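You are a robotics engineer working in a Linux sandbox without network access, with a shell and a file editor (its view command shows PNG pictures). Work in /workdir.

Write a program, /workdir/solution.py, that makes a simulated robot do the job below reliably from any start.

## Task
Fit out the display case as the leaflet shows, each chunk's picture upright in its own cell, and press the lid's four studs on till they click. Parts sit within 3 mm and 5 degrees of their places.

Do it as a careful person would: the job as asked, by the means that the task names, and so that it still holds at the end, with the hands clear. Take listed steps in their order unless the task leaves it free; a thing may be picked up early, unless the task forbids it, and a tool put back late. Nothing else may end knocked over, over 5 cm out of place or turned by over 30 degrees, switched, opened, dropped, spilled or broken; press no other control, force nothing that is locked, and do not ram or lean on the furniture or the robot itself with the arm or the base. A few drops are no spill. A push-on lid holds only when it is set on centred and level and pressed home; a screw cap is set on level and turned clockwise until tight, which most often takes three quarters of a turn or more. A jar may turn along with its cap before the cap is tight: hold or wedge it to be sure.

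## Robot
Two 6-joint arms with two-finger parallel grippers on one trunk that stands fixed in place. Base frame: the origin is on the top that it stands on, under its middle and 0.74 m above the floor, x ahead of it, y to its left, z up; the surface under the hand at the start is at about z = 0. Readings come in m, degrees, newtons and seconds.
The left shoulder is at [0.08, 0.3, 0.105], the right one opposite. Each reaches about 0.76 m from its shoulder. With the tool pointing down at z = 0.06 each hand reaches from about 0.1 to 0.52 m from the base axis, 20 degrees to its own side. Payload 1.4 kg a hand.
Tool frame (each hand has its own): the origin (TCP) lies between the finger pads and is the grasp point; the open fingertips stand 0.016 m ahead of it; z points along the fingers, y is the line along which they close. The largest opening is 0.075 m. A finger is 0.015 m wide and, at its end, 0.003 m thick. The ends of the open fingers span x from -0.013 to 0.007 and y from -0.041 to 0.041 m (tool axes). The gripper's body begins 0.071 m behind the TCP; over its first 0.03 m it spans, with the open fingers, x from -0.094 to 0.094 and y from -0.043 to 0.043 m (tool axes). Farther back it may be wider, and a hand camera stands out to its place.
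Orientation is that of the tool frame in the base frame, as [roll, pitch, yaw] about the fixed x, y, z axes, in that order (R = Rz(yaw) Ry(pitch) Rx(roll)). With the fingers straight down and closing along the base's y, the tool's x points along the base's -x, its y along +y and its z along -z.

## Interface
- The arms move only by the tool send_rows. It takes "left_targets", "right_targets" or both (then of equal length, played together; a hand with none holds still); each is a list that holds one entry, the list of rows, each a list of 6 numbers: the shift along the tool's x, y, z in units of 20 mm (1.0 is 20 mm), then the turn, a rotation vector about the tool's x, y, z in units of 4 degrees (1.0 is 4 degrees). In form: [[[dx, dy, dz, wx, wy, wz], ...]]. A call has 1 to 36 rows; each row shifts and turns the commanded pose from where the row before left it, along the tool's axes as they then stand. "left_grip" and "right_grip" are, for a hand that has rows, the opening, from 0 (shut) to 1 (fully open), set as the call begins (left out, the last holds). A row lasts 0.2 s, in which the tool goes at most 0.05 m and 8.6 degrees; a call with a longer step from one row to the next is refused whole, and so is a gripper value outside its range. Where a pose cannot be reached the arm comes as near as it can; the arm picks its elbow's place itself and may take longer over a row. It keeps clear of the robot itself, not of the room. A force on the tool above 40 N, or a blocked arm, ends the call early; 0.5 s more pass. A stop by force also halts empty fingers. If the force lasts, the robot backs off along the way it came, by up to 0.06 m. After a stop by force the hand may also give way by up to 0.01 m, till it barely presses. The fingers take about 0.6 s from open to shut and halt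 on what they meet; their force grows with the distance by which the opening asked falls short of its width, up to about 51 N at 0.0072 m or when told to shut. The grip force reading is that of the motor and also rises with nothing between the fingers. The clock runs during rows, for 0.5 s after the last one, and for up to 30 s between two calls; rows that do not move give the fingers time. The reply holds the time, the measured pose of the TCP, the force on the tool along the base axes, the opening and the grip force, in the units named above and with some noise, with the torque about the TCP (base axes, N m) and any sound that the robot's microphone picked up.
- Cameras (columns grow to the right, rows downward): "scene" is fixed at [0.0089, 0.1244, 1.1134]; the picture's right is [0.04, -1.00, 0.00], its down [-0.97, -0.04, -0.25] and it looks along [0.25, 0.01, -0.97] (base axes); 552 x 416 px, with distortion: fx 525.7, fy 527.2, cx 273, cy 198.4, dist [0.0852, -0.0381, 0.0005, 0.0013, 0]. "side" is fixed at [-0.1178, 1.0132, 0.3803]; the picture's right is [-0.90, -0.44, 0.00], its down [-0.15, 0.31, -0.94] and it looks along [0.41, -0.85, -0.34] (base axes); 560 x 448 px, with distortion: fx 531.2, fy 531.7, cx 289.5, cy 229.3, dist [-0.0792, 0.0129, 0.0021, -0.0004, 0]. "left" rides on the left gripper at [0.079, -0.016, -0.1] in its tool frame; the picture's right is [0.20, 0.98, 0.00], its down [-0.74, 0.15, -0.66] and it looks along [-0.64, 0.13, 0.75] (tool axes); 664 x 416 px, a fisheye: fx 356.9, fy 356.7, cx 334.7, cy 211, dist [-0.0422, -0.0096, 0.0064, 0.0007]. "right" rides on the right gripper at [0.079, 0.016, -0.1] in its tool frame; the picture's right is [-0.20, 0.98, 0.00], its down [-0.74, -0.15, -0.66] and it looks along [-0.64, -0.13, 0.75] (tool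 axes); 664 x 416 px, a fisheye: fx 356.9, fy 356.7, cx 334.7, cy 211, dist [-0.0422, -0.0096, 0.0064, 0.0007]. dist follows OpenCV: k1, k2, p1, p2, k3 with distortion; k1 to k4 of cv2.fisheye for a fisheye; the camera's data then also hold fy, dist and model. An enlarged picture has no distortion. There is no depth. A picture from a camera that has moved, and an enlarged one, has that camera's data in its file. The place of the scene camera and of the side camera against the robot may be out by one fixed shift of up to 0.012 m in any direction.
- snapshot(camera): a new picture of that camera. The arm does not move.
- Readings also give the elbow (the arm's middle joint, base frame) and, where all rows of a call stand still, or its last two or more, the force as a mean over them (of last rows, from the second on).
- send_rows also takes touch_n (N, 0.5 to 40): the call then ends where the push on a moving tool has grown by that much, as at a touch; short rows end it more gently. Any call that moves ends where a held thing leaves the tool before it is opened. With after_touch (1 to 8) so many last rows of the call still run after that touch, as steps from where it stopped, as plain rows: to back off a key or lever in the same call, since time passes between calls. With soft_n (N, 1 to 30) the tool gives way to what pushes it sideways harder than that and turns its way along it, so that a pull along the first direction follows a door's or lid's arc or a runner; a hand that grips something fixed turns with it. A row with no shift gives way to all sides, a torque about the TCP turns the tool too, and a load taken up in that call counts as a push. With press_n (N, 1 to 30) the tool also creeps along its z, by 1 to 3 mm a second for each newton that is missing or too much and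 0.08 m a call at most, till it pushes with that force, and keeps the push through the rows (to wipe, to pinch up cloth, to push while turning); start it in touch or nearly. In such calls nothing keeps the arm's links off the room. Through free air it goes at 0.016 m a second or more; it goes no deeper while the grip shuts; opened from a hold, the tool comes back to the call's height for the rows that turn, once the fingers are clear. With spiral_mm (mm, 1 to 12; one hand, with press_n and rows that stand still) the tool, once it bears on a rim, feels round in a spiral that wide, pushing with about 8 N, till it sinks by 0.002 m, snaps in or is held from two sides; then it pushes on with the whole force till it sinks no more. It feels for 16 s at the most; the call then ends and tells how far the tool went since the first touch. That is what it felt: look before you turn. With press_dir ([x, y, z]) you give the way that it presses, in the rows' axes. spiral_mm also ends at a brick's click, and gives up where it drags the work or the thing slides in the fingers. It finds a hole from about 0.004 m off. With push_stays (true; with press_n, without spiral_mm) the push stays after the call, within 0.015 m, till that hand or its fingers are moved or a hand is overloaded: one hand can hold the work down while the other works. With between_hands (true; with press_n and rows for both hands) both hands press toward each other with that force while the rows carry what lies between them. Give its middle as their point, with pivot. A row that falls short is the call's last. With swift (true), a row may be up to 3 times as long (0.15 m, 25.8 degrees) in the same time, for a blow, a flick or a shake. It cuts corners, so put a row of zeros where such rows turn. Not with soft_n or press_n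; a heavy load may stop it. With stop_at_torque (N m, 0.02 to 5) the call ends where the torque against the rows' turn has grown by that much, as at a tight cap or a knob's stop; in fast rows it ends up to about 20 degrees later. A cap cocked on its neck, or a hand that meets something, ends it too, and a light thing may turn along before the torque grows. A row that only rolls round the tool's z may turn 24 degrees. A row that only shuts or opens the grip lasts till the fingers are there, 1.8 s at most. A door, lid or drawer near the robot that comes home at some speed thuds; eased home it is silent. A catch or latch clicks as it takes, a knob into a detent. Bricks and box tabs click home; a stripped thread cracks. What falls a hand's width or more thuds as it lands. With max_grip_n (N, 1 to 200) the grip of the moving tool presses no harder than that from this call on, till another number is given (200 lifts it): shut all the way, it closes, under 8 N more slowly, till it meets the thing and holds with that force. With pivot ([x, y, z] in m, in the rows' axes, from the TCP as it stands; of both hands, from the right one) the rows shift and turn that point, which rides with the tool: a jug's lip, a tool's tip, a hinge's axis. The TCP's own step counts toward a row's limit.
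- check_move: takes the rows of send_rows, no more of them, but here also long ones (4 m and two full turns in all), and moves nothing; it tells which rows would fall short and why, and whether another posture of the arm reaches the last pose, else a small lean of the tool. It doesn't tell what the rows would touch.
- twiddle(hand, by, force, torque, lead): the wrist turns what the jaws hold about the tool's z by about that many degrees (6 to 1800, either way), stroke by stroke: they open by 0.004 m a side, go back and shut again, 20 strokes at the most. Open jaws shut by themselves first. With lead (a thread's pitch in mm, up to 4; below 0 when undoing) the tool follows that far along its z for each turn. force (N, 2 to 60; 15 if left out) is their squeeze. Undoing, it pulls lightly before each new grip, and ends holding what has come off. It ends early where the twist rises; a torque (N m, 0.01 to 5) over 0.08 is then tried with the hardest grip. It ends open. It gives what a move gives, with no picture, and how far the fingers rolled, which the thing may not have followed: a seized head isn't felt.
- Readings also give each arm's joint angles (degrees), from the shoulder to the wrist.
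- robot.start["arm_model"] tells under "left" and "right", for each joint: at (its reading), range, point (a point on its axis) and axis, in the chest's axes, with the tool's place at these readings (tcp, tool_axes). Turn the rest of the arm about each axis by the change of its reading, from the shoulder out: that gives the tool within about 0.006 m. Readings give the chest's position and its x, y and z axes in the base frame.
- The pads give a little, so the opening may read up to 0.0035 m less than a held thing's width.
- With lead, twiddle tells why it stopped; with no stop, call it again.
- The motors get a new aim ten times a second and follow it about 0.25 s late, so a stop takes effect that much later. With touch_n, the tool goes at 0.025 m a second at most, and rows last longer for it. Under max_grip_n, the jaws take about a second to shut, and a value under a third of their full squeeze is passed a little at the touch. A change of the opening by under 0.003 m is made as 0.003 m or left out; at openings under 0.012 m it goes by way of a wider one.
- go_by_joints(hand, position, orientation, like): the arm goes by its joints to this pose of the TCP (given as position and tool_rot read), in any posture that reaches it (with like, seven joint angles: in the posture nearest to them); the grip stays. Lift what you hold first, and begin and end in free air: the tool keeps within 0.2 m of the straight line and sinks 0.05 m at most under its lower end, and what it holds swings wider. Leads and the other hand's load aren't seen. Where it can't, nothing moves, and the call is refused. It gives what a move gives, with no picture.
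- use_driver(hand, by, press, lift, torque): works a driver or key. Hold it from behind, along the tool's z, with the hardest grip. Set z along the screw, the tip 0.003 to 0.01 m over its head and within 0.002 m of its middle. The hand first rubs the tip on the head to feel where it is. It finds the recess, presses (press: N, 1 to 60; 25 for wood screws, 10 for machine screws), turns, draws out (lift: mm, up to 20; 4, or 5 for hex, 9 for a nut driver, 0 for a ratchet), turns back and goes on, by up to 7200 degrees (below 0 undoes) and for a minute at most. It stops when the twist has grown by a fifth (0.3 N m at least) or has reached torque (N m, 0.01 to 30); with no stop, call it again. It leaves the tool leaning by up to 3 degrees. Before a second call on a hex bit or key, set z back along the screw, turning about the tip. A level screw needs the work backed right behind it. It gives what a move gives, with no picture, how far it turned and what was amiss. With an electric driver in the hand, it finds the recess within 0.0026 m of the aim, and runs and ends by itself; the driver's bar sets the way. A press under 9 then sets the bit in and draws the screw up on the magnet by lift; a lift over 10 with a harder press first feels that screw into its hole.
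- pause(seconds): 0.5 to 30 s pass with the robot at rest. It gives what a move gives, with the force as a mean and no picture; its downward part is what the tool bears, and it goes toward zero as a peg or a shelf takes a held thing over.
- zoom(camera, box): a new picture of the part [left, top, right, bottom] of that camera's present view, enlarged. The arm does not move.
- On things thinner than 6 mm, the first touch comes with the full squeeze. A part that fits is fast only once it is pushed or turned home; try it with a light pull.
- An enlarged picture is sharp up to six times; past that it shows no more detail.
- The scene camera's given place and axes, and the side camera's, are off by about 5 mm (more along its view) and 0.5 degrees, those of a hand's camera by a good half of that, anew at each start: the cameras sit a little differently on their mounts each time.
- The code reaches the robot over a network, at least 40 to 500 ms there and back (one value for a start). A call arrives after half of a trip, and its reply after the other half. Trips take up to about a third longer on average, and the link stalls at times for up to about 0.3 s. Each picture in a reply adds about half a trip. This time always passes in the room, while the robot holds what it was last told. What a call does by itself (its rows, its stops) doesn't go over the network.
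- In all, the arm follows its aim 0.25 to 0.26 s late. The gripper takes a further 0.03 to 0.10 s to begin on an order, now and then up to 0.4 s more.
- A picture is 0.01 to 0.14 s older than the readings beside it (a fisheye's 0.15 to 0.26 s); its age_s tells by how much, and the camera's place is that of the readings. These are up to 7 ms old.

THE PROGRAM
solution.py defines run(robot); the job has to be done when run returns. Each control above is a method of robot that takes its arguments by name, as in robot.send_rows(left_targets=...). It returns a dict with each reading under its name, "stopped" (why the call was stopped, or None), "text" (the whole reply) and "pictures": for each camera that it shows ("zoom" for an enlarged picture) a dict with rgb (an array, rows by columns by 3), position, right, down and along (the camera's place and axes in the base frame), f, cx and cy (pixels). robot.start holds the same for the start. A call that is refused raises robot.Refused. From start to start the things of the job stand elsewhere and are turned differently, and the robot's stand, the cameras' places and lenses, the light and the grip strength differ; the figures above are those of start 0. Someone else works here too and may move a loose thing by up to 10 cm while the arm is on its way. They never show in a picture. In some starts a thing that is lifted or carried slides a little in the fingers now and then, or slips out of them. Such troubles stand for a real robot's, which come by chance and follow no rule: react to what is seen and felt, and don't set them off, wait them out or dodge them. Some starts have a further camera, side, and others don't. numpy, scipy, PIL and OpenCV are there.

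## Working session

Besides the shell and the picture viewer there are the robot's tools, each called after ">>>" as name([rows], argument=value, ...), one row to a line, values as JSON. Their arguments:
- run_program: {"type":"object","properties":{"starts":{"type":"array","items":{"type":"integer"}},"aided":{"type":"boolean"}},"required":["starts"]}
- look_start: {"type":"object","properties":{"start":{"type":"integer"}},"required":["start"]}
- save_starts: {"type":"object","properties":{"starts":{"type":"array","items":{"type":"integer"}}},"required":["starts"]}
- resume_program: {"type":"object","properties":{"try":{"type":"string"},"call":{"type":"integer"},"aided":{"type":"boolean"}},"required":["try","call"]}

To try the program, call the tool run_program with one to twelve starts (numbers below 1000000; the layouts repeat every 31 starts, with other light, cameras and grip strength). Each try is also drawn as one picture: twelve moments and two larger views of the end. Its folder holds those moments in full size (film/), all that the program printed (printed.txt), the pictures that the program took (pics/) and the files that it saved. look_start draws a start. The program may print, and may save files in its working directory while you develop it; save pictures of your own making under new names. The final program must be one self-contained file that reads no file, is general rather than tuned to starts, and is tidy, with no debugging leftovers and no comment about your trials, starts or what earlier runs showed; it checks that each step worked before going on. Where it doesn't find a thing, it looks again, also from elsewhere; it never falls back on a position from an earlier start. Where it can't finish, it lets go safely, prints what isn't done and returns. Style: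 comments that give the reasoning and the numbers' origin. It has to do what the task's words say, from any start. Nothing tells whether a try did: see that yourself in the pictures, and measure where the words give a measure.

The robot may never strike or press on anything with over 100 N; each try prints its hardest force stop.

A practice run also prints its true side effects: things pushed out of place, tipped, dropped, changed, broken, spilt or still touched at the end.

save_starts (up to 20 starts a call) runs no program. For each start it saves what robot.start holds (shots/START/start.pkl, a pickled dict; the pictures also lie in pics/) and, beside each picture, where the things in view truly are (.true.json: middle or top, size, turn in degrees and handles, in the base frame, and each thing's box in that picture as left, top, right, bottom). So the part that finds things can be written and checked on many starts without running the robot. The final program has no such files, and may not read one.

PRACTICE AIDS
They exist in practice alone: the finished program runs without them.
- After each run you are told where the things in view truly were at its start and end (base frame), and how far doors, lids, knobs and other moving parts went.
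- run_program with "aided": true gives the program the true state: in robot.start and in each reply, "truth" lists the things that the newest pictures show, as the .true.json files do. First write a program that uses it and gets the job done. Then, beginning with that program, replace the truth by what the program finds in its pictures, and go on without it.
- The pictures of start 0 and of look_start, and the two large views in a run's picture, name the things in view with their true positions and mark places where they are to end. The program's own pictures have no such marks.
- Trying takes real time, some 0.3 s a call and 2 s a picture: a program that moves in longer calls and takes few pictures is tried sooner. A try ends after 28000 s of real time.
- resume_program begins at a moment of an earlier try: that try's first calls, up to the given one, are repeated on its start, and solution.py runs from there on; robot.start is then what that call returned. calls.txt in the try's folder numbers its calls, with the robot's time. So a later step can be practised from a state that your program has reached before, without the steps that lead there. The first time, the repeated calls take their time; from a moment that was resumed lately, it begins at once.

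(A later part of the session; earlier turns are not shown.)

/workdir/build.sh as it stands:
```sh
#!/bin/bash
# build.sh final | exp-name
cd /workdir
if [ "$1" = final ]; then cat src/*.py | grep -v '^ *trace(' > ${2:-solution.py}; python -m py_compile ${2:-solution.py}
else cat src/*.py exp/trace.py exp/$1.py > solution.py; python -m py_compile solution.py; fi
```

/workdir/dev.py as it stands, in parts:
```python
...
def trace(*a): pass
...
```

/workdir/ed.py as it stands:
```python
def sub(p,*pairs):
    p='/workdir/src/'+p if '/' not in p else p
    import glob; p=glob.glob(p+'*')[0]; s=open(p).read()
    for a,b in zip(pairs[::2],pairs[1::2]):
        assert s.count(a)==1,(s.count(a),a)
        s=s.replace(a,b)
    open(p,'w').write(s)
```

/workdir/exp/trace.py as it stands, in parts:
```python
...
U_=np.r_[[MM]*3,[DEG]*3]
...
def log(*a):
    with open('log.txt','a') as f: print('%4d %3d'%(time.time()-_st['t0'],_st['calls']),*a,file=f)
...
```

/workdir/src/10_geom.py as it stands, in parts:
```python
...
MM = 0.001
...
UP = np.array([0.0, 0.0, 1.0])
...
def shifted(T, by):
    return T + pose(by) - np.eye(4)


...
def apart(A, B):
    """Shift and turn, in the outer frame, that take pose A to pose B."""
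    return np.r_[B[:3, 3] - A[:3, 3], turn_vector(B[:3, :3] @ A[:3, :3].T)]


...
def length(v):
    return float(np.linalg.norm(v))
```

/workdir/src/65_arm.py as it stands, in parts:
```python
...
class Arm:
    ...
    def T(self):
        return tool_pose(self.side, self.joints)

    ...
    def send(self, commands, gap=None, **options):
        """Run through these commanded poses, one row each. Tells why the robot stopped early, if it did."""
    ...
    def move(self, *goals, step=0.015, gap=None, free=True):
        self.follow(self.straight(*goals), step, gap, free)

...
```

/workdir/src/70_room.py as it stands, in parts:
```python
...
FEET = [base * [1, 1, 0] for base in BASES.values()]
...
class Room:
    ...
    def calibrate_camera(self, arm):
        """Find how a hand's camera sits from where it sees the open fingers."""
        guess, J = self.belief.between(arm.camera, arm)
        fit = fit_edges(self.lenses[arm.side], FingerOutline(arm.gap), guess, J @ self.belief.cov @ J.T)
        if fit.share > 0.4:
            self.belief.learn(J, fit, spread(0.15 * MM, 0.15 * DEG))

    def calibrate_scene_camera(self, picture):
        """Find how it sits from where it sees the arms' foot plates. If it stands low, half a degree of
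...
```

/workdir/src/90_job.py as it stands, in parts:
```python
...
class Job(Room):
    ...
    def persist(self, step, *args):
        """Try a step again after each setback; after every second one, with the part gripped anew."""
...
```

```bash
cd /workdir; export PYTHONPATH=.:$PYTHONPATH; python - <<'E'
from ed import sub
sub('80',"range(-35, 56, 5), 1.5, (-1, 11))","range(-35, 56, 5), 1.5, (-1, 7))")
sub('90','''        trace("at grasp", apart(arm.T, T) / U_)
''','''        trace("at grasp", apart(arm.T, T) / U_)
        if isinstance(lie, Cornered):
            # If the hand leans, its lower finger has to stay on the mat as it closes, or the upper one passes over the part.
            arm.move(shifted(arm.T, -12 * MM * abs(T[2, 1]) * UP), free=False)
            for force in 6, 200:        # gently first, lest a part caught by the very tips be shot out of reach
                arm.send([arm.command] * 5, 0, max_grip_n=force)
''')
E
cat > exp/e20.py <<'E'
# only the parts in tight spots
import traceback
def run(robot):
    try:
        job=Job(robot); job.calibrate_scene_camera(job.lenses['scene'])
        for arm in job.arms: job.calibrate_camera(arm)
        job.persist(job.survey)
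        far=[s for s in job.studs if s.T[0,3]>.62 and s.T[1,3]>.49]
        if far:
            job.persist(job.find_front)
            for d in job.dividers: job.persist(job.install,d)
        for p in far or [min(job.chunks,key=lambda c:min(length(c.T[:3,3]-f) for f in FEET))]:
            arm=job.persist(job.fetch,p); log('GOT',p.name); job.persist(job.set_aside,arm)
        log('DONE')
    except Exception: log(traceback.format_exc())
E
./build.sh e20
```

```text
(no output)
```

>>> run_program(starts=[173,142,111,80,18,49,149,118,157,143], aided=true)

```text
start 173: the program ran to its end; ended at 310 s after 151 calls; force stops 0; side effects: none; picture: runs/076_start173/film.png
truly, at the start (base frame, m): display case middle [0.336, 0.169, 0.024], turned 91.0 degrees; long divider middle [0.483, 0.53, 0.019], turned -98.0 degrees; short divider middle [0.388, 0.544, 0.019], turned -98.0 degrees; short divider middle [0.42, 0.539, 0.019], turned -98.0 degrees; short divider middle [0.451, 0.535, 0.019], turned -98.0 degrees; red painted chunk middle [0.341, -0.033, 0.01], turned 11.0 degrees; yellow painted chunk middle [0.091, 0.099, 0.01], turned -111.0 degrees; blue painted chunk middle [0.183, -0.132, 0.01], turned 156.0 degrees; pink painted chunk middle [0.472, 0.3, 0.01], turned -165.0 degrees; green painted chunk middle [0.158, -0.268, 0.01], turned 157.0 degrees; black painted chunk middle [0.173, 0.081, 0.01], turned 136.0 degrees; orange painted chunk middle [0.127, -0.06, 0.01], turned -119.0 degrees; purple painted chunk middle [0.18, 0.209, 0.01], turned 114.0 degrees; clear lid middle [0.565, -0.148, 0.012], turned -15.0 degrees; press stud middle [0.354, 0.442, 0.008], turned 70.0 degrees; press stud middle [0.32, 0.521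, 0.008], turned 106.0 degrees
truly, at the end (base frame, m): display case middle [0.336, 0.169, 0.024], turned 91.0 degrees; long divider middle [0.336, 0.168, 0.022], turned 91.0 degrees; short divider middle [0.334, 0.236, 0.022], turned -179.0 degrees; short divider middle [0.336, 0.101, 0.022], turned -179.0 degrees; short divider middle [0.335, 0.169, 0.022], turned -179.0 degrees; red painted chunk middle [0.341, -0.033, 0.01], turned 11.0 degrees; yellow painted chunk middle [0.091, 0.099, 0.01], turned -111.0 degrees; blue painted chunk middle [0.183, -0.132, 0.01], turned 156.0 degrees; pink painted chunk middle [0.472, 0.3, 0.01], turned -165.0 degrees; green painted chunk middle [0.158, -0.268, 0.01], turned 157.0 degrees; black painted chunk middle [0.173, 0.081, 0.01], turned 136.0 degrees; orange painted chunk middle [0.127, -0.06, 0.01], turned -119.0 degrees; purple painted chunk middle [0.18, 0.209, 0.01], turned 114.0 degrees; clear lid middle [0.565, -0.148, 0.012], turned -15.0 degrees; press stud middle [0.354, 0.442, 0.008], turned 70.0 degrees; press stud middle [0.32, 0.521, 0.008], turned 106.0 degrees

start 142: the program ran to its end; ended at 350 s after 153 calls; force stops 0; side effects: none; picture: runs/076_start142/film.png
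truly, at the start (base frame, m): display case middle [0.336, 0.169, 0.024], turned 91.0 degrees; long divider middle [0.483, 0.53, 0.019], turned -98.0 degrees; short divider middle [0.388, 0.544, 0.019], turned -98.0 degrees; short divider middle [0.42, 0.539, 0.019], turned -98.0 degrees; short divider middle [0.451, 0.535, 0.019], turned -98.0 degrees; red painted chunk middle [0.341, -0.033, 0.01], turned 11.0 degrees; yellow painted chunk middle [0.091, 0.099, 0.01], turned -111.0 degrees; blue painted chunk middle [0.183, -0.132, 0.01], turned 156.0 degrees; pink painted chunk middle [0.472, 0.3, 0.01], turned -165.0 degrees; green painted chunk middle [0.158, -0.268, 0.01], turned 157.0 degrees; black painted chunk middle [0.173, 0.081, 0.01], turned 136.0 degrees; orange painted chunk middle [0.127, -0.06, 0.01], turned -119.0 degrees; purple painted chunk middle [0.18, 0.209, 0.01], turned 114.0 degrees; clear lid middle [0.565, -0.148, 0.012], turned -15.0 degrees; press stud middle [0.354, 0.442, 0.008], turned 70.0 degrees; press stud middle [0.32, 0.521, 0.008], turned 106.0 degrees
truly, at the end (base frame, m): display case middle [0.336, 0.168, 0.024], turned 91.0 degrees; long divider middle [0.336, 0.168, 0.022], turned 91.0 degrees; short divider middle [0.334, 0.236, 0.022], turned -179.0 degrees; short divider middle [0.336, 0.1, 0.022], turned -179.0 degrees; short divider middle [0.335, 0.168, 0.022], turned -179.0 degrees; red painted chunk middle [0.341, -0.033, 0.01], turned 11.0 degrees; yellow painted chunk middle [0.091, 0.099, 0.01], turned -111.0 degrees; blue painted chunk middle [0.183, -0.132, 0.01], turned 156.0 degrees; pink painted chunk middle [0.472, 0.3, 0.01], turned -165.0 degrees; green painted chunk middle [0.158, -0.268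, 0.01], turned 157.0 degrees; black painted chunk middle [0.173, 0.081, 0.01], turned 136.0 degrees; orange painted chunk middle [0.127, -0.06, 0.01], turned -119.0 degrees; purple painted chunk middle [0.18, 0.209, 0.01], turned 114.0 degrees; clear lid middle [0.565, -0.148, 0.012], turned -15.0 degrees; press stud middle [0.354, 0.442, 0.008], turned 70.0 degrees; press stud middle [0.32, 0.521, 0.008], turned 106.0 degrees

start 111: the program ran to its end; ended at 415 s after 161 calls; force stops 0; side effects: none; picture: runs/076_start111/film.png
truly, at the start (base frame, m): display case middle [0.336, 0.169, 0.024], turned 91.0 degrees; long divider middle [0.483, 0.53, 0.019], turned -98.0 degrees; short divider middle [0.388, 0.544, 0.019], turned -98.0 degrees; short divider middle [0.42, 0.539, 0.019], turned -98.0 degrees; short divider middle [0.451, 0.535, 0.019], turned -98.0 degrees; red painted chunk middle [0.341, -0.033, 0.01], turned 11.0 degrees; yellow painted chunk middle [0.091, 0.099, 0.01], turned -111.0 degrees; blue painted chunk middle [0.183, -0.132, 0.01], turned 156.0 degrees; pink painted chunk middle [0.472, 0.3, 0.01], turned -165.0 degrees; green painted chunk middle [0.158, -0.268, 0.01], turned 157.0 degrees; black painted chunk middle [0.173, 0.081, 0.01], turned 136.0 degrees; orange painted chunk middle [0.127, -0.06, 0.01], turned -119.0 degrees; purple painted chunk middle [0.18, 0.209, 0.01], turned 114.0 degrees; clear lid middle [0.565, -0.148, 0.012], turned -15.0 degrees; press stud middle [0.354, 0.442, 0.008], turned 70.0 degrees; press stud middle [0.32, 0.521, 0.008], turned 106.0 degrees
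truly, at the end (base frame, m): display case middle [0.335, 0.169, 0.024], turned 91.0 degrees; long divider middle [0.335, 0.169, 0.022], turned 91.0 degrees; short divider middle [0.334, 0.237, 0.022], turned -179.0 degrees; short divider middle [0.336, 0.101, 0.022], turned -179.0 degrees; short divider middle [0.335, 0.169, 0.022], turned -179.0 degrees; red painted chunk middle [0.341, -0.033, 0.01], turned 11.0 degrees; yellow painted chunk middle [0.091, 0.099, 0.01], turned -111.0 degrees; blue painted chunk middle [0.183, -0.132, 0.01], turned 156.0 degrees; pink painted chunk middle [0.472, 0.3, 0.01], turned -165.0 degrees; green painted chunk middle [0.158, -0.268, 0.01], turned 157.0 degrees; black painted chunk middle [0.173, 0.081, 0.01], turned 136.0 degrees; orange painted chunk middle [0.127, -0.06, 0.01], turned -119.0 degrees; purple painted chunk middle [0.18, 0.209, 0.01], turned 114.0 degrees; clear lid middle [0.565, -0.148, 0.012], turned -15.0 degrees; press stud middle [0.354, 0.442, 0.008], turned 70.0 degrees; press stud middle [0.32, 0.521, 0.008], turned 106.0 degrees

start 80: the program ran to its end; ended at 391 s after 162 calls; force stops 0; side effects: none; picture: runs/076_start80/film.png
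truly, at the start (base frame, m): display case middle [0.336, 0.169, 0.024], turned 91.0 degrees; long divider middle [0.483, 0.53, 0.019], turned -98.0 degrees; short divider middle [0.388, 0.544, 0.019], turned -98.0 degrees; short divider middle [0.42, 0.539, 0.019], turned -98.0 degrees; short divider middle [0.451, 0.535, 0.019], turned -98.0 degrees; red painted chunk middle [0.341, -0.033, 0.01], turned 11.0 degrees; yellow painted chunk middle [0.091, 0.099, 0.01], turned -111.0 degrees; blue painted chunk middle [0.183, -0.132, 0.01], turned 156.0 degrees; pink painted chunk middle [0.472, 0.3, 0.01], turned -165.0 degrees; green painted chunk middle [0.158, -0.268, 0.01], turned 157.0 degrees; black painted chunk middle [0.173, 0.081, 0.01], turned 136.0 degrees; orange painted chunk middle [0.127, -0.06, 0.01], turned -119.0 degrees; purple painted chunk middle [0.18, 0.209, 0.01], turned 114.0 degrees; clear lid middle [0.565, -0.148, 0.012], turned -15.0 degrees; press stud middle [0.354, 0.442, 0.008], turned 70.0 degrees; press stud middle [0.32, 0.521, 0.008], turned 106.0 degrees
truly, at the end (base frame, m): display case middle [0.336, 0.168, 0.024], turned 91.0 degrees; long divider middle [0.335, 0.168, 0.022], turned 91.0 degrees; short divider middle [0.334, 0.236, 0.022], turned -179.0 degrees; short divider middle [0.337, 0.1, 0.022], turned -179.0 degrees; short divider middle [0.335, 0.168, 0.022], turned -179.0 degrees; red painted chunk middle [0.341, -0.033, 0.01], turned 11.0 degrees; yellow painted chunk middle [0.091, 0.099, 0.01], turned -111.0 degrees; blue painted chunk middle [0.183, -0.132, 0.01], turned 156.0 degrees; pink painted chunk middle [0.472, 0.3, 0.01], turned -165.0 degrees; green painted chunk middle [0.158, -0.268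, 0.01], turned 157.0 degrees; black painted chunk middle [0.173, 0.081, 0.01], turned 136.0 degrees; orange painted chunk middle [0.127, -0.06, 0.01], turned -119.0 degrees; purple painted chunk middle [0.18, 0.209, 0.01], turned 114.0 degrees; clear lid middle [0.565, -0.148, 0.012], turned -15.0 degrees; press stud middle [0.354, 0.442, 0.008], turned 70.0 degrees; press stud middle [0.32, 0.521, 0.008], turned 106.0 degrees

start 18: the program ran to its end; ended at 351 s after 171 calls; force stops 0; side effects: none; picture: runs/076_start18/film.png
truly, at the start (base frame, m): display case middle [0.336, 0.169, 0.024], turned 91.0 degrees; long divider middle [0.483, 0.53, 0.019], turned -98.0 degrees; short divider middle [0.388, 0.544, 0.019], turned -98.0 degrees; short divider middle [0.42, 0.539, 0.019], turned -98.0 degrees; short divider middle [0.451, 0.535, 0.019], turned -98.0 degrees; red painted chunk middle [0.341, -0.033, 0.01], turned 11.0 degrees; yellow painted chunk middle [0.091, 0.099, 0.01], turned -111.0 degrees; blue painted chunk middle [0.183, -0.132, 0.01], turned 156.0 degrees; pink painted chunk middle [0.472, 0.3, 0.01], turned -165.0 degrees; green painted chunk middle [0.158, -0.268, 0.01], turned 157.0 degrees; black painted chunk middle [0.173, 0.081, 0.01], turned 136.0 degrees; orange painted chunk middle [0.127, -0.06, 0.01], turned -119.0 degrees; purple painted chunk middle [0.18, 0.209, 0.01], turned 114.0 degrees; clear lid middle [0.565, -0.148, 0.012], turned -15.0 degrees; press stud middle [0.354, 0.442, 0.008], turned 70.0 degrees; press stud middle [0.32, 0.521, 0.008], turned 106.0 degrees
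truly, at the end (base frame, m): display case middle [0.336, 0.169, 0.024], turned 91.0 degrees; long divider middle [0.336, 0.169, 0.022], turned 91.0 degrees; short divider middle [0.334, 0.236, 0.022], turned -179.0 degrees; short divider middle [0.336, 0.101, 0.022], turned -179.0 degrees; short divider middle [0.335, 0.169, 0.022], turned -179.0 degrees; red painted chunk middle [0.341, -0.033, 0.01], turned 11.0 degrees; yellow painted chunk middle [0.091, 0.099, 0.01], turned -111.0 degrees; blue painted chunk middle [0.183, -0.132, 0.01], turned 156.0 degrees; pink painted chunk middle [0.472, 0.3, 0.01], turned -165.0 degrees; green painted chunk middle [0.158, -0.268, 0.01], turned 157.0 degrees; black painted chunk middle [0.173, 0.081, 0.01], turned 136.0 degrees; orange painted chunk middle [0.127, -0.06, 0.01], turned -119.0 degrees; purple painted chunk middle [0.18, 0.209, 0.01], turned 114.0 degrees; clear lid middle [0.565, -0.148, 0.012], turned -15.0 degrees; press stud middle [0.354, 0.442, 0.008], turned 70.0 degrees; press stud middle [0.32, 0.521, 0.008], turned 106.0 degrees

start 49: the program ran to its end; ended at 423 s after 194 calls; force stops 0; side effects: none; picture: runs/076_start49/film.png
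truly, at the start (base frame, m): display case middle [0.336, 0.169, 0.024], turned 91.0 degrees; long divider middle [0.483, 0.53, 0.019], turned -98.0 degrees; short divider middle [0.388, 0.544, 0.019], turned -98.0 degrees; short divider middle [0.42, 0.539, 0.019], turned -98.0 degrees; short divider middle [0.451, 0.535, 0.019], turned -98.0 degrees; red painted chunk middle [0.341, -0.033, 0.01], turned 11.0 degrees; yellow painted chunk middle [0.091, 0.099, 0.01], turned -111.0 degrees; blue painted chunk middle [0.183, -0.132, 0.01], turned 156.0 degrees; pink painted chunk middle [0.472, 0.3, 0.01], turned -165.0 degrees; green painted chunk middle [0.158, -0.268, 0.01], turned 157.0 degrees; black painted chunk middle [0.173, 0.081, 0.01], turned 136.0 degrees; orange painted chunk middle [0.127, -0.06, 0.01], turned -119.0 degrees; purple painted chunk middle [0.18, 0.209, 0.01], turned 114.0 degrees; clear lid middle [0.565, -0.148, 0.012], turned -15.0 degrees; press stud middle [0.354, 0.442, 0.008], turned 70.0 degrees; press stud middle [0.32, 0.521, 0.008], turned 106.0 degrees
truly, at the end (base frame, m): display case middle [0.336, 0.168, 0.024], turned 91.0 degrees; long divider middle [0.336, 0.168, 0.022], turned 91.0 degrees; short divider middle [0.334, 0.236, 0.022], turned -179.0 degrees; short divider middle [0.336, 0.1, 0.022], turned -179.0 degrees; short divider middle [0.335, 0.168, 0.022], turned -179.0 degrees; red painted chunk middle [0.341, -0.033, 0.01], turned 11.0 degrees; yellow painted chunk middle [0.091, 0.099, 0.01], turned -111.0 degrees; blue painted chunk middle [0.183, -0.132, 0.01], turned 156.0 degrees; pink painted chunk middle [0.472, 0.3, 0.01], turned -165.0 degrees; green painted chunk middle [0.158, -0.268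, 0.01], turned 157.0 degrees; black painted chunk middle [0.173, 0.081, 0.01], turned 136.0 degrees; orange painted chunk middle [0.127, -0.06, 0.01], turned -119.0 degrees; purple painted chunk middle [0.18, 0.209, 0.01], turned 114.0 degrees; clear lid middle [0.565, -0.148, 0.012], turned -15.0 degrees; press stud middle [0.354, 0.442, 0.008], turned 70.0 degrees; press stud middle [0.32, 0.521, 0.008], turned 106.0 degrees

start 149: the program ran to its end; ended at 316 s after 138 calls; force stops 0; side effects: none; picture: runs/076_start149/film.png
truly, at the start (base frame, m): display case middle [0.359, 0.214, 0.024], turned -95.0 degrees; long divider middle [0.262, 0.529, 0.019], turned -106.0 degrees; short divider middle [0.169, 0.555, 0.019], turned -106.0 degrees; short divider middle [0.2, 0.547, 0.019], turned -106.0 degrees; short divider middle [0.231, 0.538, 0.019], turned -106.0 degrees; red painted chunk middle [0.141, -0.176, 0.01], turned 51.0 degrees; yellow painted chunk middle [0.206, 0.145, 0.01], turned 113.0 degrees; blue painted chunk middle [0.211, -0.2, 0.01], turned -79.0 degrees; pink painted chunk middle [0.093, 0.005, 0.01], turned 0.0 degrees; green painted chunk middle [0.259, -0.033, 0.01], turned 44.0 degrees; black painted chunk middle [0.315, -0.107, 0.01], turned 78.0 degrees; orange painted chunk middle [0.184, -0.276, 0.01], turned -27.0 degrees; purple painted chunk middle [0.229, -0.094, 0.01], turned -145.0 degrees; clear lid middle [0.468, -0.124, 0.012], turned -81.0 degrees; press stud middle [0.634, 0.599, 0.008], turned -45.0 degrees; press stud middle [0.501, 0.328, 0.008], turned -156.0 degrees
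truly, at the end (base frame, m): display case middle [0.359, 0.214, 0.024], turned -95.0 degrees; long divider middle [0.359, 0.214, 0.022], turned -95.0 degrees; short divider middle [0.352, 0.147, 0.022], turned 175.0 degrees; short divider middle [0.365, 0.282, 0.022], turned 175.0 degrees; short divider middle [0.359, 0.214, 0.022], turned 175.0 degrees; red painted chunk middle [0.141, -0.176, 0.01], turned 51.0 degrees; yellow painted chunk middle [0.206, 0.145, 0.01], turned 113.0 degrees; blue painted chunk middle [0.211, -0.2, 0.01], turned -79.0 degrees; pink painted chunk middle [0.093, 0.005, 0.01], turned 0.0 degrees; green painted chunk middle [0.259, -0.033, 0.01], turned 44.0 degrees; black painted chunk middle [0.315, -0.107, 0.01], turned 78.0 degrees; orange painted chunk middle [0.184, -0.276, 0.01], turned -27.0 degrees; purple painted chunk middle [0.229, -0.094, 0.01], turned -145.0 degrees; clear lid middle [0.468, -0.124, 0.012], turned -81.0 degrees; press stud middle [0.467, 0.418, 0.008], turned 0.0 degrees; press stud middle [0.501, 0.328, 0.008], turned -156.0 degrees

start 118: the program ran to its end; ended at 297 s after 142 calls; force stops 0; side effects: none; picture: runs/076_start118/film.png
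truly, at the start (base frame, m): display case middle [0.359, 0.214, 0.024], turned -95.0 degrees; long divider middle [0.262, 0.529, 0.019], turned -106.0 degrees; short divider middle [0.169, 0.555, 0.019], turned -106.0 degrees; short divider middle [0.2, 0.547, 0.019], turned -106.0 degrees; short divider middle [0.231, 0.538, 0.019], turned -106.0 degrees; red painted chunk middle [0.141, -0.176, 0.01], turned 51.0 degrees; yellow painted chunk middle [0.206, 0.145, 0.01], turned 113.0 degrees; blue painted chunk middle [0.211, -0.2, 0.01], turned -79.0 degrees; pink painted chunk middle [0.093, 0.005, 0.01], turned 0.0 degrees; green painted chunk middle [0.259, -0.033, 0.01], turned 44.0 degrees; black painted chunk middle [0.315, -0.107, 0.01], turned 78.0 degrees; orange painted chunk middle [0.184, -0.276, 0.01], turned -27.0 degrees; purple painted chunk middle [0.229, -0.094, 0.01], turned -145.0 degrees; clear lid middle [0.468, -0.124, 0.012], turned -81.0 degrees; press stud middle [0.634, 0.599, 0.008], turned -45.0 degrees; press stud middle [0.501, 0.328, 0.008], turned -156.0 degrees
truly, at the end (base frame, m): display case middle [0.359, 0.214, 0.024], turned -95.0 degrees; long divider middle [0.359, 0.214, 0.022], turned -95.0 degrees; short divider middle [0.352, 0.146, 0.022], turned 175.0 degrees; short divider middle [0.365, 0.282, 0.022], turned 175.0 degrees; short divider middle [0.358, 0.214, 0.022], turned 175.0 degrees; red painted chunk middle [0.141, -0.176, 0.01], turned 51.0 degrees; yellow painted chunk middle [0.206, 0.145, 0.01], turned 113.0 degrees; blue painted chunk middle [0.211, -0.2, 0.01], turned -79.0 degrees; pink painted chunk middle [0.093, 0.005, 0.01], turned 0.0 degrees; green painted chunk middle [0.259, -0.033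, 0.01], turned 44.0 degrees; black painted chunk middle [0.315, -0.107, 0.01], turned 78.0 degrees; orange painted chunk middle [0.184, -0.276, 0.01], turned -27.0 degrees; purple painted chunk middle [0.229, -0.094, 0.01], turned -145.0 degrees; clear lid middle [0.468, -0.124, 0.012], turned -81.0 degrees; press stud middle [0.468, 0.419, 0.008], turned 0.0 degrees; press stud middle [0.501, 0.328, 0.008], turned -156.0 degrees

start 157: the program ran to its end; ended at 359 s after 453 calls; force stops 0; side effects: none; picture: runs/076_start157/film.png
truly, at the start (base frame, m): display case middle [0.325, -0.19, 0.024], turned 101.0 degrees; long divider middle [0.336, 0.135, 0.019], turned -72.0 degrees; short divider middle [0.245, 0.105, 0.019], turned -72.0 degrees; short divider middle [0.275, 0.115, 0.019], turned -72.0 degrees; short divider middle [0.306, 0.125, 0.019], turned -72.0 degrees; red painted chunk middle [0.277, -0.436, 0.01], turned -55.0 degrees; yellow painted chunk middle [0.095, -0.608, 0.01], turned -172.0 degrees; blue painted chunk middle [0.333, -0.546, 0.01], turned -15.0 degrees; pink painted chunk middle [0.177, -0.464, 0.01], turned 157.0 degrees; green painted chunk middle [0.125, -0.353, 0.01], turned 84.0 degrees; black painted chunk middle [0.468, -0.327, 0.01], turned 15.0 degrees; orange painted chunk middle [0.521, -0.574, 0.01], turned -161.0 degrees; purple painted chunk middle [0.436, -0.656, 0.01], turned 129.0 degrees; clear lid middle [0.529, -0.454, 0.012], turned -177.0 degrees; press stud middle [0.218, 0.009, 0.008], turned 19.0 degrees; press stud middle [0.141, -0.047, 0.008], turned -63.0 degrees
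truly, at the end (base frame, m): display case middle [0.325, -0.19, 0.024], turned 101.0 degrees; long divider middle [0.336, 0.135, 0.019], turned -72.0 degrees; short divider middle [0.245, 0.105, 0.019], turned -72.0 degrees; short divider middle [0.275, 0.115, 0.019], turned -72.0 degrees; short divider middle [0.306, 0.125, 0.019], turned -72.0 degrees; red painted chunk middle [0.277, -0.436, 0.01], turned -55.0 degrees; yellow painted chunk middle [0.095, -0.608, 0.01], turned -172.0 degrees; blue painted chunk middle [0.333, -0.546, 0.01], turned -15.0 degrees; pink painted chunk middle [0.177, -0.464, 0.01], turned 157.0 degrees; green painted chunk middle [0.125, -0.353, 0.01], turned 84.0 degrees; black painted chunk middle [0.468, -0.327, 0.01], turned 15.0 degrees; orange painted chunk middle [0.521, -0.574, 0.01], turned -161.0 degrees; purple painted chunk middle [0.436, -0.656, 0.01], turned 129.0 degrees; clear lid middle [0.529, -0.454, 0.012], turned -177.0 degrees; press stud middle [0.218, 0.009, 0.008], turned 19.0 degrees; press stud middle [0.141, -0.047, 0.008], turned -63.0 degrees

start 143: the program ran to its end; ended at 125 s after 64 calls; force stops 0; side effects: none; picture: runs/076_start143/film.png
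truly, at the start (base frame, m): display case middle [0.287, 0.152, 0.024], turned -171.0 degrees; long divider middle [0.399, 0.464, 0.019], turned -84.0 degrees; short divider middle [0.303, 0.453, 0.019], turned -84.0 degrees; short divider middle [0.335, 0.457, 0.019], turned -84.0 degrees; short divider middle [0.367, 0.46, 0.019], turned -84.0 degrees; red painted chunk middle [0.249, -0.258, 0.01], turned -32.0 degrees; yellow painted chunk middle [0.387, -0.187, 0.01], turned -72.0 degrees; blue painted chunk middle [0.132, -0.238, 0.01], turned 20.0 degrees; pink painted chunk middle [0.323, -0.242, 0.01], turned 67.0 degrees; green painted chunk middle [0.265, -0.034, 0.01], turned 143.0 degrees; black painted chunk middle [0.111, -0.078, 0.01], turned 50.0 degrees; orange painted chunk middle [0.092, -0.158, 0.01], turned -141.0 degrees; purple painted chunk middle [0.343, -0.032, 0.01], turned 16.0 degrees; clear lid middle [0.581, -0.206, 0.012], turned 72.0 degrees; press stud middle [0.454, 0.336, 0.008], turned -80.0 degrees; press stud middle [0.45, 0.376, 0.008], turned -70.0 degrees
truly, at the end (base frame, m): display case middle [0.287, 0.152, 0.024], turned -171.0 degrees; long divider middle [0.399, 0.464, 0.019], turned -84.0 degrees; short divider middle [0.303, 0.453, 0.019], turned -84.0 degrees; short divider middle [0.335, 0.457, 0.019], turned -84.0 degrees; short divider middle [0.367, 0.46, 0.019], turned -84.0 degrees; red painted chunk middle [0.249, -0.258, 0.01], turned -32.0 degrees; yellow painted chunk middle [0.387, -0.187, 0.01], turned -72.0 degrees; blue painted chunk middle [0.221, -0.106, 0.01], turned -30.0 degrees; pink painted chunk middle [0.323, -0.242, 0.01], turned 67.0 degrees; green painted chunk middle [0.265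, -0.034, 0.01], turned 143.0 degrees; black painted chunk middle [0.111, -0.078, 0.01], turned 50.0 degrees; orange painted chunk middle [0.092, -0.158, 0.01], turned -141.0 degrees; purple painted chunk middle [0.343, -0.032, 0.01], turned 16.0 degrees; clear lid middle [0.581, -0.206, 0.012], turned 72.0 degrees; press stud middle [0.454, 0.336, 0.008], turned -80.0 degrees; press stud middle [0.45, 0.376, 0.008], turned -70.0 degrees
```

```bash
cd /workdir; for d in runs/076_*; do echo "== $d"; awk '/plan (stud|[a-z]* chunk)/{f=1} f' $d/log.txt | grep -E "plan|SETBACK|max_grip|in hand|FOUND|GOT|DONE|Error" | head -9 | cut -c5-135; done
```

```text
== runs/076_start111
 120 plan stud 1 at [0.65 0.51 0.  ] taking 6.60 direct 6.60 left tilt 54 None
 129   send l 5 {'max_grip_n': 6, 'left_grip': 0.0} [647.  518.3  23. ] F [0.24, 1.64, 3.66] gap 0.0162 
 130   send l 5 {'max_grip_n': 200, 'left_grip': 0.0} [648.1 518.8  23.9] F [0.94, 1.4, 3.9] gap 0.0147 
 134 in hand stud 1 [  15.83    3.39   15.98   12.4  -126.15   28.28]
 145 FOUND stud 1 ['upright'] [431.46 387.12   8.  ] z [0. 0. 1.] x [ 1. -0. -0.] TRUE [([0.354, 0.442, 0.008], 70.0, 0)]
 145 plan stud 1 at [ 0.43  0.39 -0.  ] taking 0.21 direct 0.34 left tilt 10 None
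 148 FOUND stud 1 ['upright'] [431.91 387.28   7.99] z [ 0. -0.  1.] x [ 1.  0. -0.] TRUE [([0.354, 0.442, 0.008], 70.0, 0)]
 155 GOT stud 1
 157 in hand stud 1 [   1.1    -0.36   19.89 -104.36 -136.4     9.11]
== runs/076_start118
 113 plan stud 4 at [ 0.63  0.6  -0.  ] taking 4.49 direct 15.24 left tilt 45 [0.47 0.42]
 124 in hand stud 4 [   8.04   -0.1    19.79   35.28 -131.46  -14.69]
 128 plan stud 4 at [0.47 0.42 0.  ] taking 0.21 direct 0.34 left tilt 10 None
 136 GOT stud 4
 138 in hand stud 4 [   1.26   -0.1    20.57   -0.3  -169.94   -0.05]
arm=job.persist(job.fetch,p); log('GOT',p.name); job.persist(job.set_aside,arm)
ibuteError: 'NoneType' object has no attribute 'local'
== runs/076_start142
 112 plan stud 3 at [ 0.65  0.51 -0.  ] taking 6.56 direct 6.56 left tilt 54 None
 120   send l 5 {'max_grip_n': 6, 'left_grip': 0.0} [646.5 518.5  22.7] F [-2.99, -1.1, 1.72] gap 0.0166 
 121   send l 5 {'max_grip_n': 200, 'left_grip': 0.0} [648.3 519.   24. ] F [-1.64, -0.22, 2.92] gap 0.0148 
 125 in hand stud 3 [  16.22    3.28   15.47   12.75 -126.43   28.31]
 137 FOUND stud 3 ['upright'] [434.83 383.38   8.  ] z [0. 0. 1.] x [ 1. -0. -0.] TRUE [([0.354, 0.442, 0.008], 70.0, 0)]
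 137 plan stud 3 at [ 0.43  0.38 -0.  ] taking 0.21 direct 0.34 left tilt 10 None
 140 FOUND stud 3 ['upright'] [435.08 383.39   7.99] z [ 0. -0.  1.] x [ 1.  0. -0.] TRUE [([0.354, 0.442, 0.008], 70.0, 0)]
 147 GOT stud 3
 149 in hand stud 3 [   0.99   -0.05   18.73 -104.71 -136.31    9.13]
== runs/076_start143
  22 plan blue chunk at [ 0.13 -0.24  0.  ] taking 0.78 direct 0.78 right tilt 10 None
  30   send r 5 {'max_grip_n': 6, 'right_grip': 0.0} [ 129.7 -232.6   15.6] F [1.19, 0.29, 4.16] gap 0.0336 
  31   send r 5 {'max_grip_n': 200, 'right_grip': 0.0} [ 129.7 -232.7   15.6] F [1.04, -0.74, 3.68] gap 0.0333 
  35 in hand blue chunk [ -3.92   0.63  19.6   44.24 161.88   4.91]
  47 FOUND blue chunk ['upright'] [ 218.67 -108.56    9.5 ] z [-0. -0.  1.] x [ 0.88 -0.48 -0.  ] TRUE [([0.218, -0.108, 0.01], -29
  47 plan blue chunk at [ 0.22 -0.11  0.  ] taking 0.71 direct 1.07 left tilt 10 None
  50 FOUND blue chunk ['upright'] [ 218.74 -108.58    9.5 ] z [-0.  0.  1.] x [ 0.87 -0.49  0.  ] TRUE [([0.218, -0.108, 0.01], -29
  55 GOT blue chunk
  58 in hand blue chunk [  -0.37    0.14   20.06 -121.81 -122.2    10.67]
== runs/076_start149
 110 plan stud 4 at [ 0.63  0.6  -0.  ] taking 4.50 direct 15.25 left tilt 45 [0.47 0.42]
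 120 in hand stud 4 [   5.77   -0.33   18.59   35.13 -131.41  -14.62]
 124 plan stud 4 at [0.47 0.42 0.  ] taking 0.21 direct 0.34 left tilt 10 None
 132 GOT stud 4
 134 in hand stud 4 [   1.1    -0.09   19.8    22.3  -168.49   -2.12]
arm=job.persist(job.fetch,p); log('GOT',p.name); job.persist(job.set_aside,arm)
ibuteError: 'NoneType' object has no attribute 'local'
== runs/076_start157
  35 plan green chunk at [ 0.14 -0.35  0.  ] taking 3.44 direct inf right tilt 20 [ 0.22 -0.31]
  35 plan green chunk at [ 0.14 -0.35  0.  ] taking 1.69 direct 1.69 right tilt 11 None
  35 plan green chunk at [ 0.14 -0.35  0.  ] taking 2.19 direct 2.19 right tilt 10 None
  35 plan green chunk at [ 0.14 -0.35  0.  ] taking 2.86 direct 2.86 right tilt 11 None
  35 plan green chunk at [ 0.14 -0.35  0.  ] taking 3.18 direct 3.18 right tilt 10 None
  35 plan green chunk at [ 0.14 -0.35  0.  ] taking 3.73 direct 3.73 right tilt 18 None
  35 plan green chunk at [ 0.14 -0.35  0.  ] taking 4.23 direct 4.23 right tilt 18 None
  35 plan green chunk at [ 0.14 -0.35  0.  ] taking 4.53 direct 4.53 right tilt 20 None
  35 plan green chunk at [ 0.14 -0.35  0.  ] taking 5.00 direct 5.00 right tilt 11 None
== runs/076_start173
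 112 plan stud 4 at [ 0.64  0.51 -0.  ] taking 6.74 direct 6.74 left tilt 54 None
 120   send l 5 {'max_grip_n': 6, 'left_grip': 0.0} [647.7 519.   23.7] F [-0.86, 0.63, 2.98] gap 0.0158 
 121   send l 5 {'max_grip_n': 200, 'left_grip': 0.0} [647.8 519.   24. ] F [1.64, 1.78, 3.66] gap 0.0149 
 125 in hand stud 4 [  14.88    3.23   17.19   12.22 -125.72   27.79]
 136 FOUND stud 4 ['upright'] [432.53 384.54   8.  ] z [0. 0. 1.] x [ 1. -0. -0.] TRUE [([0.354, 0.442, 0.008], 70.0, 0)]
 136 plan stud 4 at [ 0.43  0.38 -0.  ] taking 0.21 direct 0.34 left tilt 10 None
 139 FOUND stud 4 ['upright'] [432.92 384.67   7.99] z [ 0. -0.  1.] x [ 1.  0. -0.] TRUE [([0.354, 0.442, 0.008], 70.0, 0)]
 145 GOT stud 4
 147 in hand stud 4 [   1.22   -0.13   19.9  -104.62 -136.22    9.06]
== runs/076_start18
 112 plan stud 3 at [ 0.65  0.51 -0.  ] taking 6.56 direct 6.56 left tilt 54 None
 120   send l 5 {'max_grip_n': 6, 'left_grip': 0.0} [646.6 518.3  23.9] F [-1.19, 0.61, 3.38] gap 0.0159 
 121   send l 5 {'max_grip_n': 200, 'left_grip': 0.0} [646.8 518.1  24. ] F [0.28, 1.59, 4.45] gap 0.0149 
 124 SETBACK#1 the left arm was held up @ fetch set_aside put_down travel follow
 132 FOUND stud 3 ['on_side'] [427.87 398.48   8.  ] z [-0.77  0.64  0.  ] x [-0.  0. -1.] TRUE [([0.354, 0.442, 0.008], 70.0, 0)]
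 132 plan stud 3 at [0.43 0.39 0.01] taking 2.54 direct 2.54 left tilt 25 None
 135 FOUND stud 3 ['on_side'] [427.98 398.16   7.98] z [-0.76  0.65  0.  ] x [-0.  0. -1.] TRUE [([0.354, 0.442, 0.008], 70.0, 0)]
 144 in hand stud 3 [   6.22    0.25   15.73   -0.27 -116.11    0.75]
 155 FOUND stud 3 ['upright'] [428.07 386.23   8.  ] z [0. 0. 1.] x [ 1. -0. -0.] TRUE [([0.354, 0.442, 0.008], 70.0, 0)]
== runs/076_start49
 111 plan stud 3 at [ 0.65  0.51 -0.  ] taking 6.51 direct 6.51 left tilt 54 None
 120   send l 5 {'max_grip_n': 6, 'left_grip': 0.0} [647.7 519.4  22.9] F [-0.72, -0.43, 2.93] gap 0.0155 
 121   send l 5 {'max_grip_n': 200, 'left_grip': 0.0} [648.  519.3  23. ] F [-1.93, -1.09, 1.99] gap 0.0145 
 125 in hand stud 3 [  15.84    3.67   15.15   12.59 -126.44   28.38]
 126 SETBACK#1 the left arm was held up @ fetch set_aside put_down move follow
 134 FOUND stud 3 ['on_side'] [407.25 427.16   8.  ] z [-0.89 -0.45  0.  ] x [-0. -0. -1.] TRUE [([0.354, 0.442, 0.008], 70.0, 0)]
 134 plan stud 3 at [0.41 0.43 0.01] taking 3.63 direct 3.63 left tilt 40 None
 137 FOUND stud 3 ['on_side'] [407.01 427.52   7.99] z [-0.9  -0.44  0.  ] x [-0. -0. -1.] TRUE [([0.354, 0.442, 0.008], 70.0, 0)]
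 146 in hand stud 3 [  -5.23   -0.93   17.64 -163.      0.04  -75.75]
== runs/076_start80
 122 plan stud 4 at [ 0.65  0.51 -0.  ] taking 6.63 direct 6.63 left tilt 54 None
 131   send l 5 {'max_grip_n': 6, 'left_grip': 0.0} [646.1 518.7  22.4] F [0.03, 0.07, 2.99] gap 0.0166 
 132   send l 5 {'max_grip_n': 200, 'left_grip': 0.0} [646.5 519.   23.8] F [-2.38, -1.01, 2.53] gap 0.0148 
 136 in hand stud 4 [  15.32    3.06   17.1    12.57 -126.19   28.2 ]
 147 FOUND stud 4 ['upright'] [433.41 384.06   8.  ] z [ 0. -0.  1.] x [ 1.  0. -0.] TRUE [([0.354, 0.442, 0.008], 70.0, 0)]
 147 plan stud 4 at [ 0.43  0.38 -0.  ] taking 0.21 direct 0.34 left tilt 10 None
 150 FOUND stud 4 ['upright'] [433.74 384.     7.99] z [-0. -0.  1.] x [ 1. -0.  0.] TRUE [([0.354, 0.442, 0.008], 70.0, 0)]
 156 GOT stud 4
 158 in hand stud 4 [   1.41   -0.12   21.15 -104.76 -136.26    9.6 ]
```

```bash
cd /workdir; for s in 18 49; do grep -B4 "SETBACK#1" runs/076_start$s/log.txt | grep -v fit# | cut -c1-230; grep -c SETBACK runs/076_start$s/log.txt; done; grep -h "leaves\|left the\|slip" runs/0{22,27,32}_start18/log.txt | cut -c1-150 | head -5; echo; grep -v "fit#" runs/076_start157/log.txt | grep -v " plan \|refused" | head -24 | cut -c1-200; grep "fit#.*green" runs/076_start157/log.txt | head -8 | cut -c1-170; grep -h "plan green\|SETBACK" runs/06[0-8]_start157/log.txt | cut -c1-150 | head
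```

```text
 312 121   send l 5 {'max_grip_n': 200, 'left_grip': 0.0} [646.8 518.1  24. ] F [0.28, 1.59, 4.45] gap 0.0149 
 313 122   send l 5 {'left_grip': 0.0} [646.8 518.1  24.1] F [0.88, 1.93, 3.97] gap 0.0149 
 315 123   send l 10 {} [585.  540.6  68.3] F [1.03, 0.76, -1.04] gap 0.0147 
 320 124   send l 11 {} [380.1 414.2  79.6] F [0.1, 1.4, 0.6] gap 0.0 stopped in row 10 (left hand): the held thing left the tool; the commanded pose is now the measured one stopped in row 10 (left hand): the held thing left the t
 320 124 SETBACK#1 the left arm was held up @ fetch set_aside put_down travel follow
1
 333 124   send l 11 {} [379.3 412.5  78.3] F [-0.15, 0.46, 0.6] gap 0.0145 
 333 125 in hand stud 3 [  15.84    3.67   15.15   12.59 -126.44   28.38]
 336 126   send l 14 {} [431.3 389.6  30. ] F [0.7, -0.1, 1.1] gap 0.0 stopped in row 12 (left hand): the held thing left the tool; the commanded pose is now the measured one stopped in row 12 (left hand): the held thing left the 
 336 126 SETBACK#1 the left arm was held up @ fetch set_aside put_down move follow
2
1064 338   send r 20 {} [430.  -95.2 147.1] F [-0.4, -0.4, 0.9] gap 0.0 stopped in row 9 (right hand): the held thing left the tool; the commanded pos

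   0   0 plates 1.0 58.0 [ 2.84 -3.1  -1.18 -0.12 -0.1  -0.02]
   6  11   send l 13 {} [299.6 235.5 171.6] F [-0.25, -0.03, 0.69] gap 0.075 
   8  12   send r 14 {} [ 304.9 -342.9  171.4] F [0.03, -0.41, 0.56] gap 0.075 
 101  23   send r 27 {'right_grip': 1.0} [ 294.7 -198.5  179.2] F [-0.66, -0.79, -0.72] gap 0.075 
 108  25   send r 26 {} [ 303.1 -358.7  171.2] F [0.43, 0.69, 1.13] gap 0.075 
 110  26   send l 23 {'left_grip': 1.0} [286.2 178.3 178.9] F [-0.26, 0.18, -0.07] gap 0.075 
 116  28   send l 21 {} [304.1 341.4 172.5] F [0.42, -0.45, 0.95] gap 0.075 
 118  29   send r 15 {'right_grip': 1.0} [ 269.6 -588.2  128.5] F [-1.1, 1.35, -0.98] gap 0.075 
 119  30 surprise 3.6983622583120215
 119  30 surprise 3.6440543796788396
 122  31   send r 26 {'right_grip': 1.0} [ 454.1 -397.9  165.8] F [2.0, 0.3, 0.6] gap 0.075  right hand out of reach, approached as far as the arm can: row 21 (row 21: joint 4 at its end (1 is at the 
 124  32   send r 15 {'right_grip': 1.0} [ 198.6 -129.5  134.8] F [0.88, 1.08, 0.61] gap 0.075 
 127  34   send r 13 {'right_grip': 1.0} [ 475.  -337.2  178.2] F [-2.0, -0.61, -0.69] gap 0.075 
 147  35 SETBACK#1 no grip on the green chunk served @ fetch
 164  35 SETBACK#2 no grip on the green chunk served @ fetch
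 183  35 SETBACK#3 no grip on the green chunk served @ fetch
 202  35 SETBACK#4 no grip on the green chunk served @ fetch
 222  35 SETBACK#5 no grip on the green chunk served @ fetch
 244  35 SETBACK#6 no grip on the green chunk served @ fetch
 266  35 SETBACK#7 no grip on the green chunk served @ fetch
 286  35 SETBACK#8 no grip on the green chunk served @ fetch
 307  35 SETBACK#9 no grip on the green chunk served @ fetch
 328  35 SETBACK#10 no grip on the green chunk served @ fetch
 352  35 SETBACK#11 no grip on the green chunk served @ fetch
  74  22   fit#12 green chunk scene 1 share 0.86 n 2285 d [ 0.17 -0.17  0.   -0.   -0.    0.46] sd [0.13 0.12 0.76 0.28 0.21 0.4 ]
 103  24   fit#26 green chunk right 1 share 0.89 n 2285 d [-1.85  1.16  4.04  0.52  1.03 -0.01] sd [0.39 0.43 0.77 0.44 0.49 0.41]
 403 131 SETBACK#1 the case was not where it had been @ install place slot_in line_up see_both sight
 570 182 SETBACK#2 the case was not where it had been @ install place bring see_both sight
 592 195 SETBACK#3 the short divider 3 was not where it had been @ install place fetch take_up drag_clear sight_part sight expect
 598 198 SETBACK#4 the short divider 3 was not where it had been @ install place fetch take_up take sight_part expect
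 607 203 SETBACK#5 the short divider 3 was not where it had been @ install place fetch take_up take sight_part sight expect
 614 207 SETBACK#6 no hand can reach the short divider 3 @ install place fetch take_up drag_clear
 628 217 SETBACK#7 the short divider 3 was not where it had been @ install place fetch take_up take sight_part sight expect
 636 220 SETBACK#8 the short divider 3 was not where it had been @ install place fetch take_up take sight_part sight expect
 643 223 SETBACK#9 no hand can reach the short divider 3 @ install place fetch take_up drag_clear
 665 237 SETBACK#10 no hand can reach the short divider 3 @ install place fetch take_up drag_clear
```

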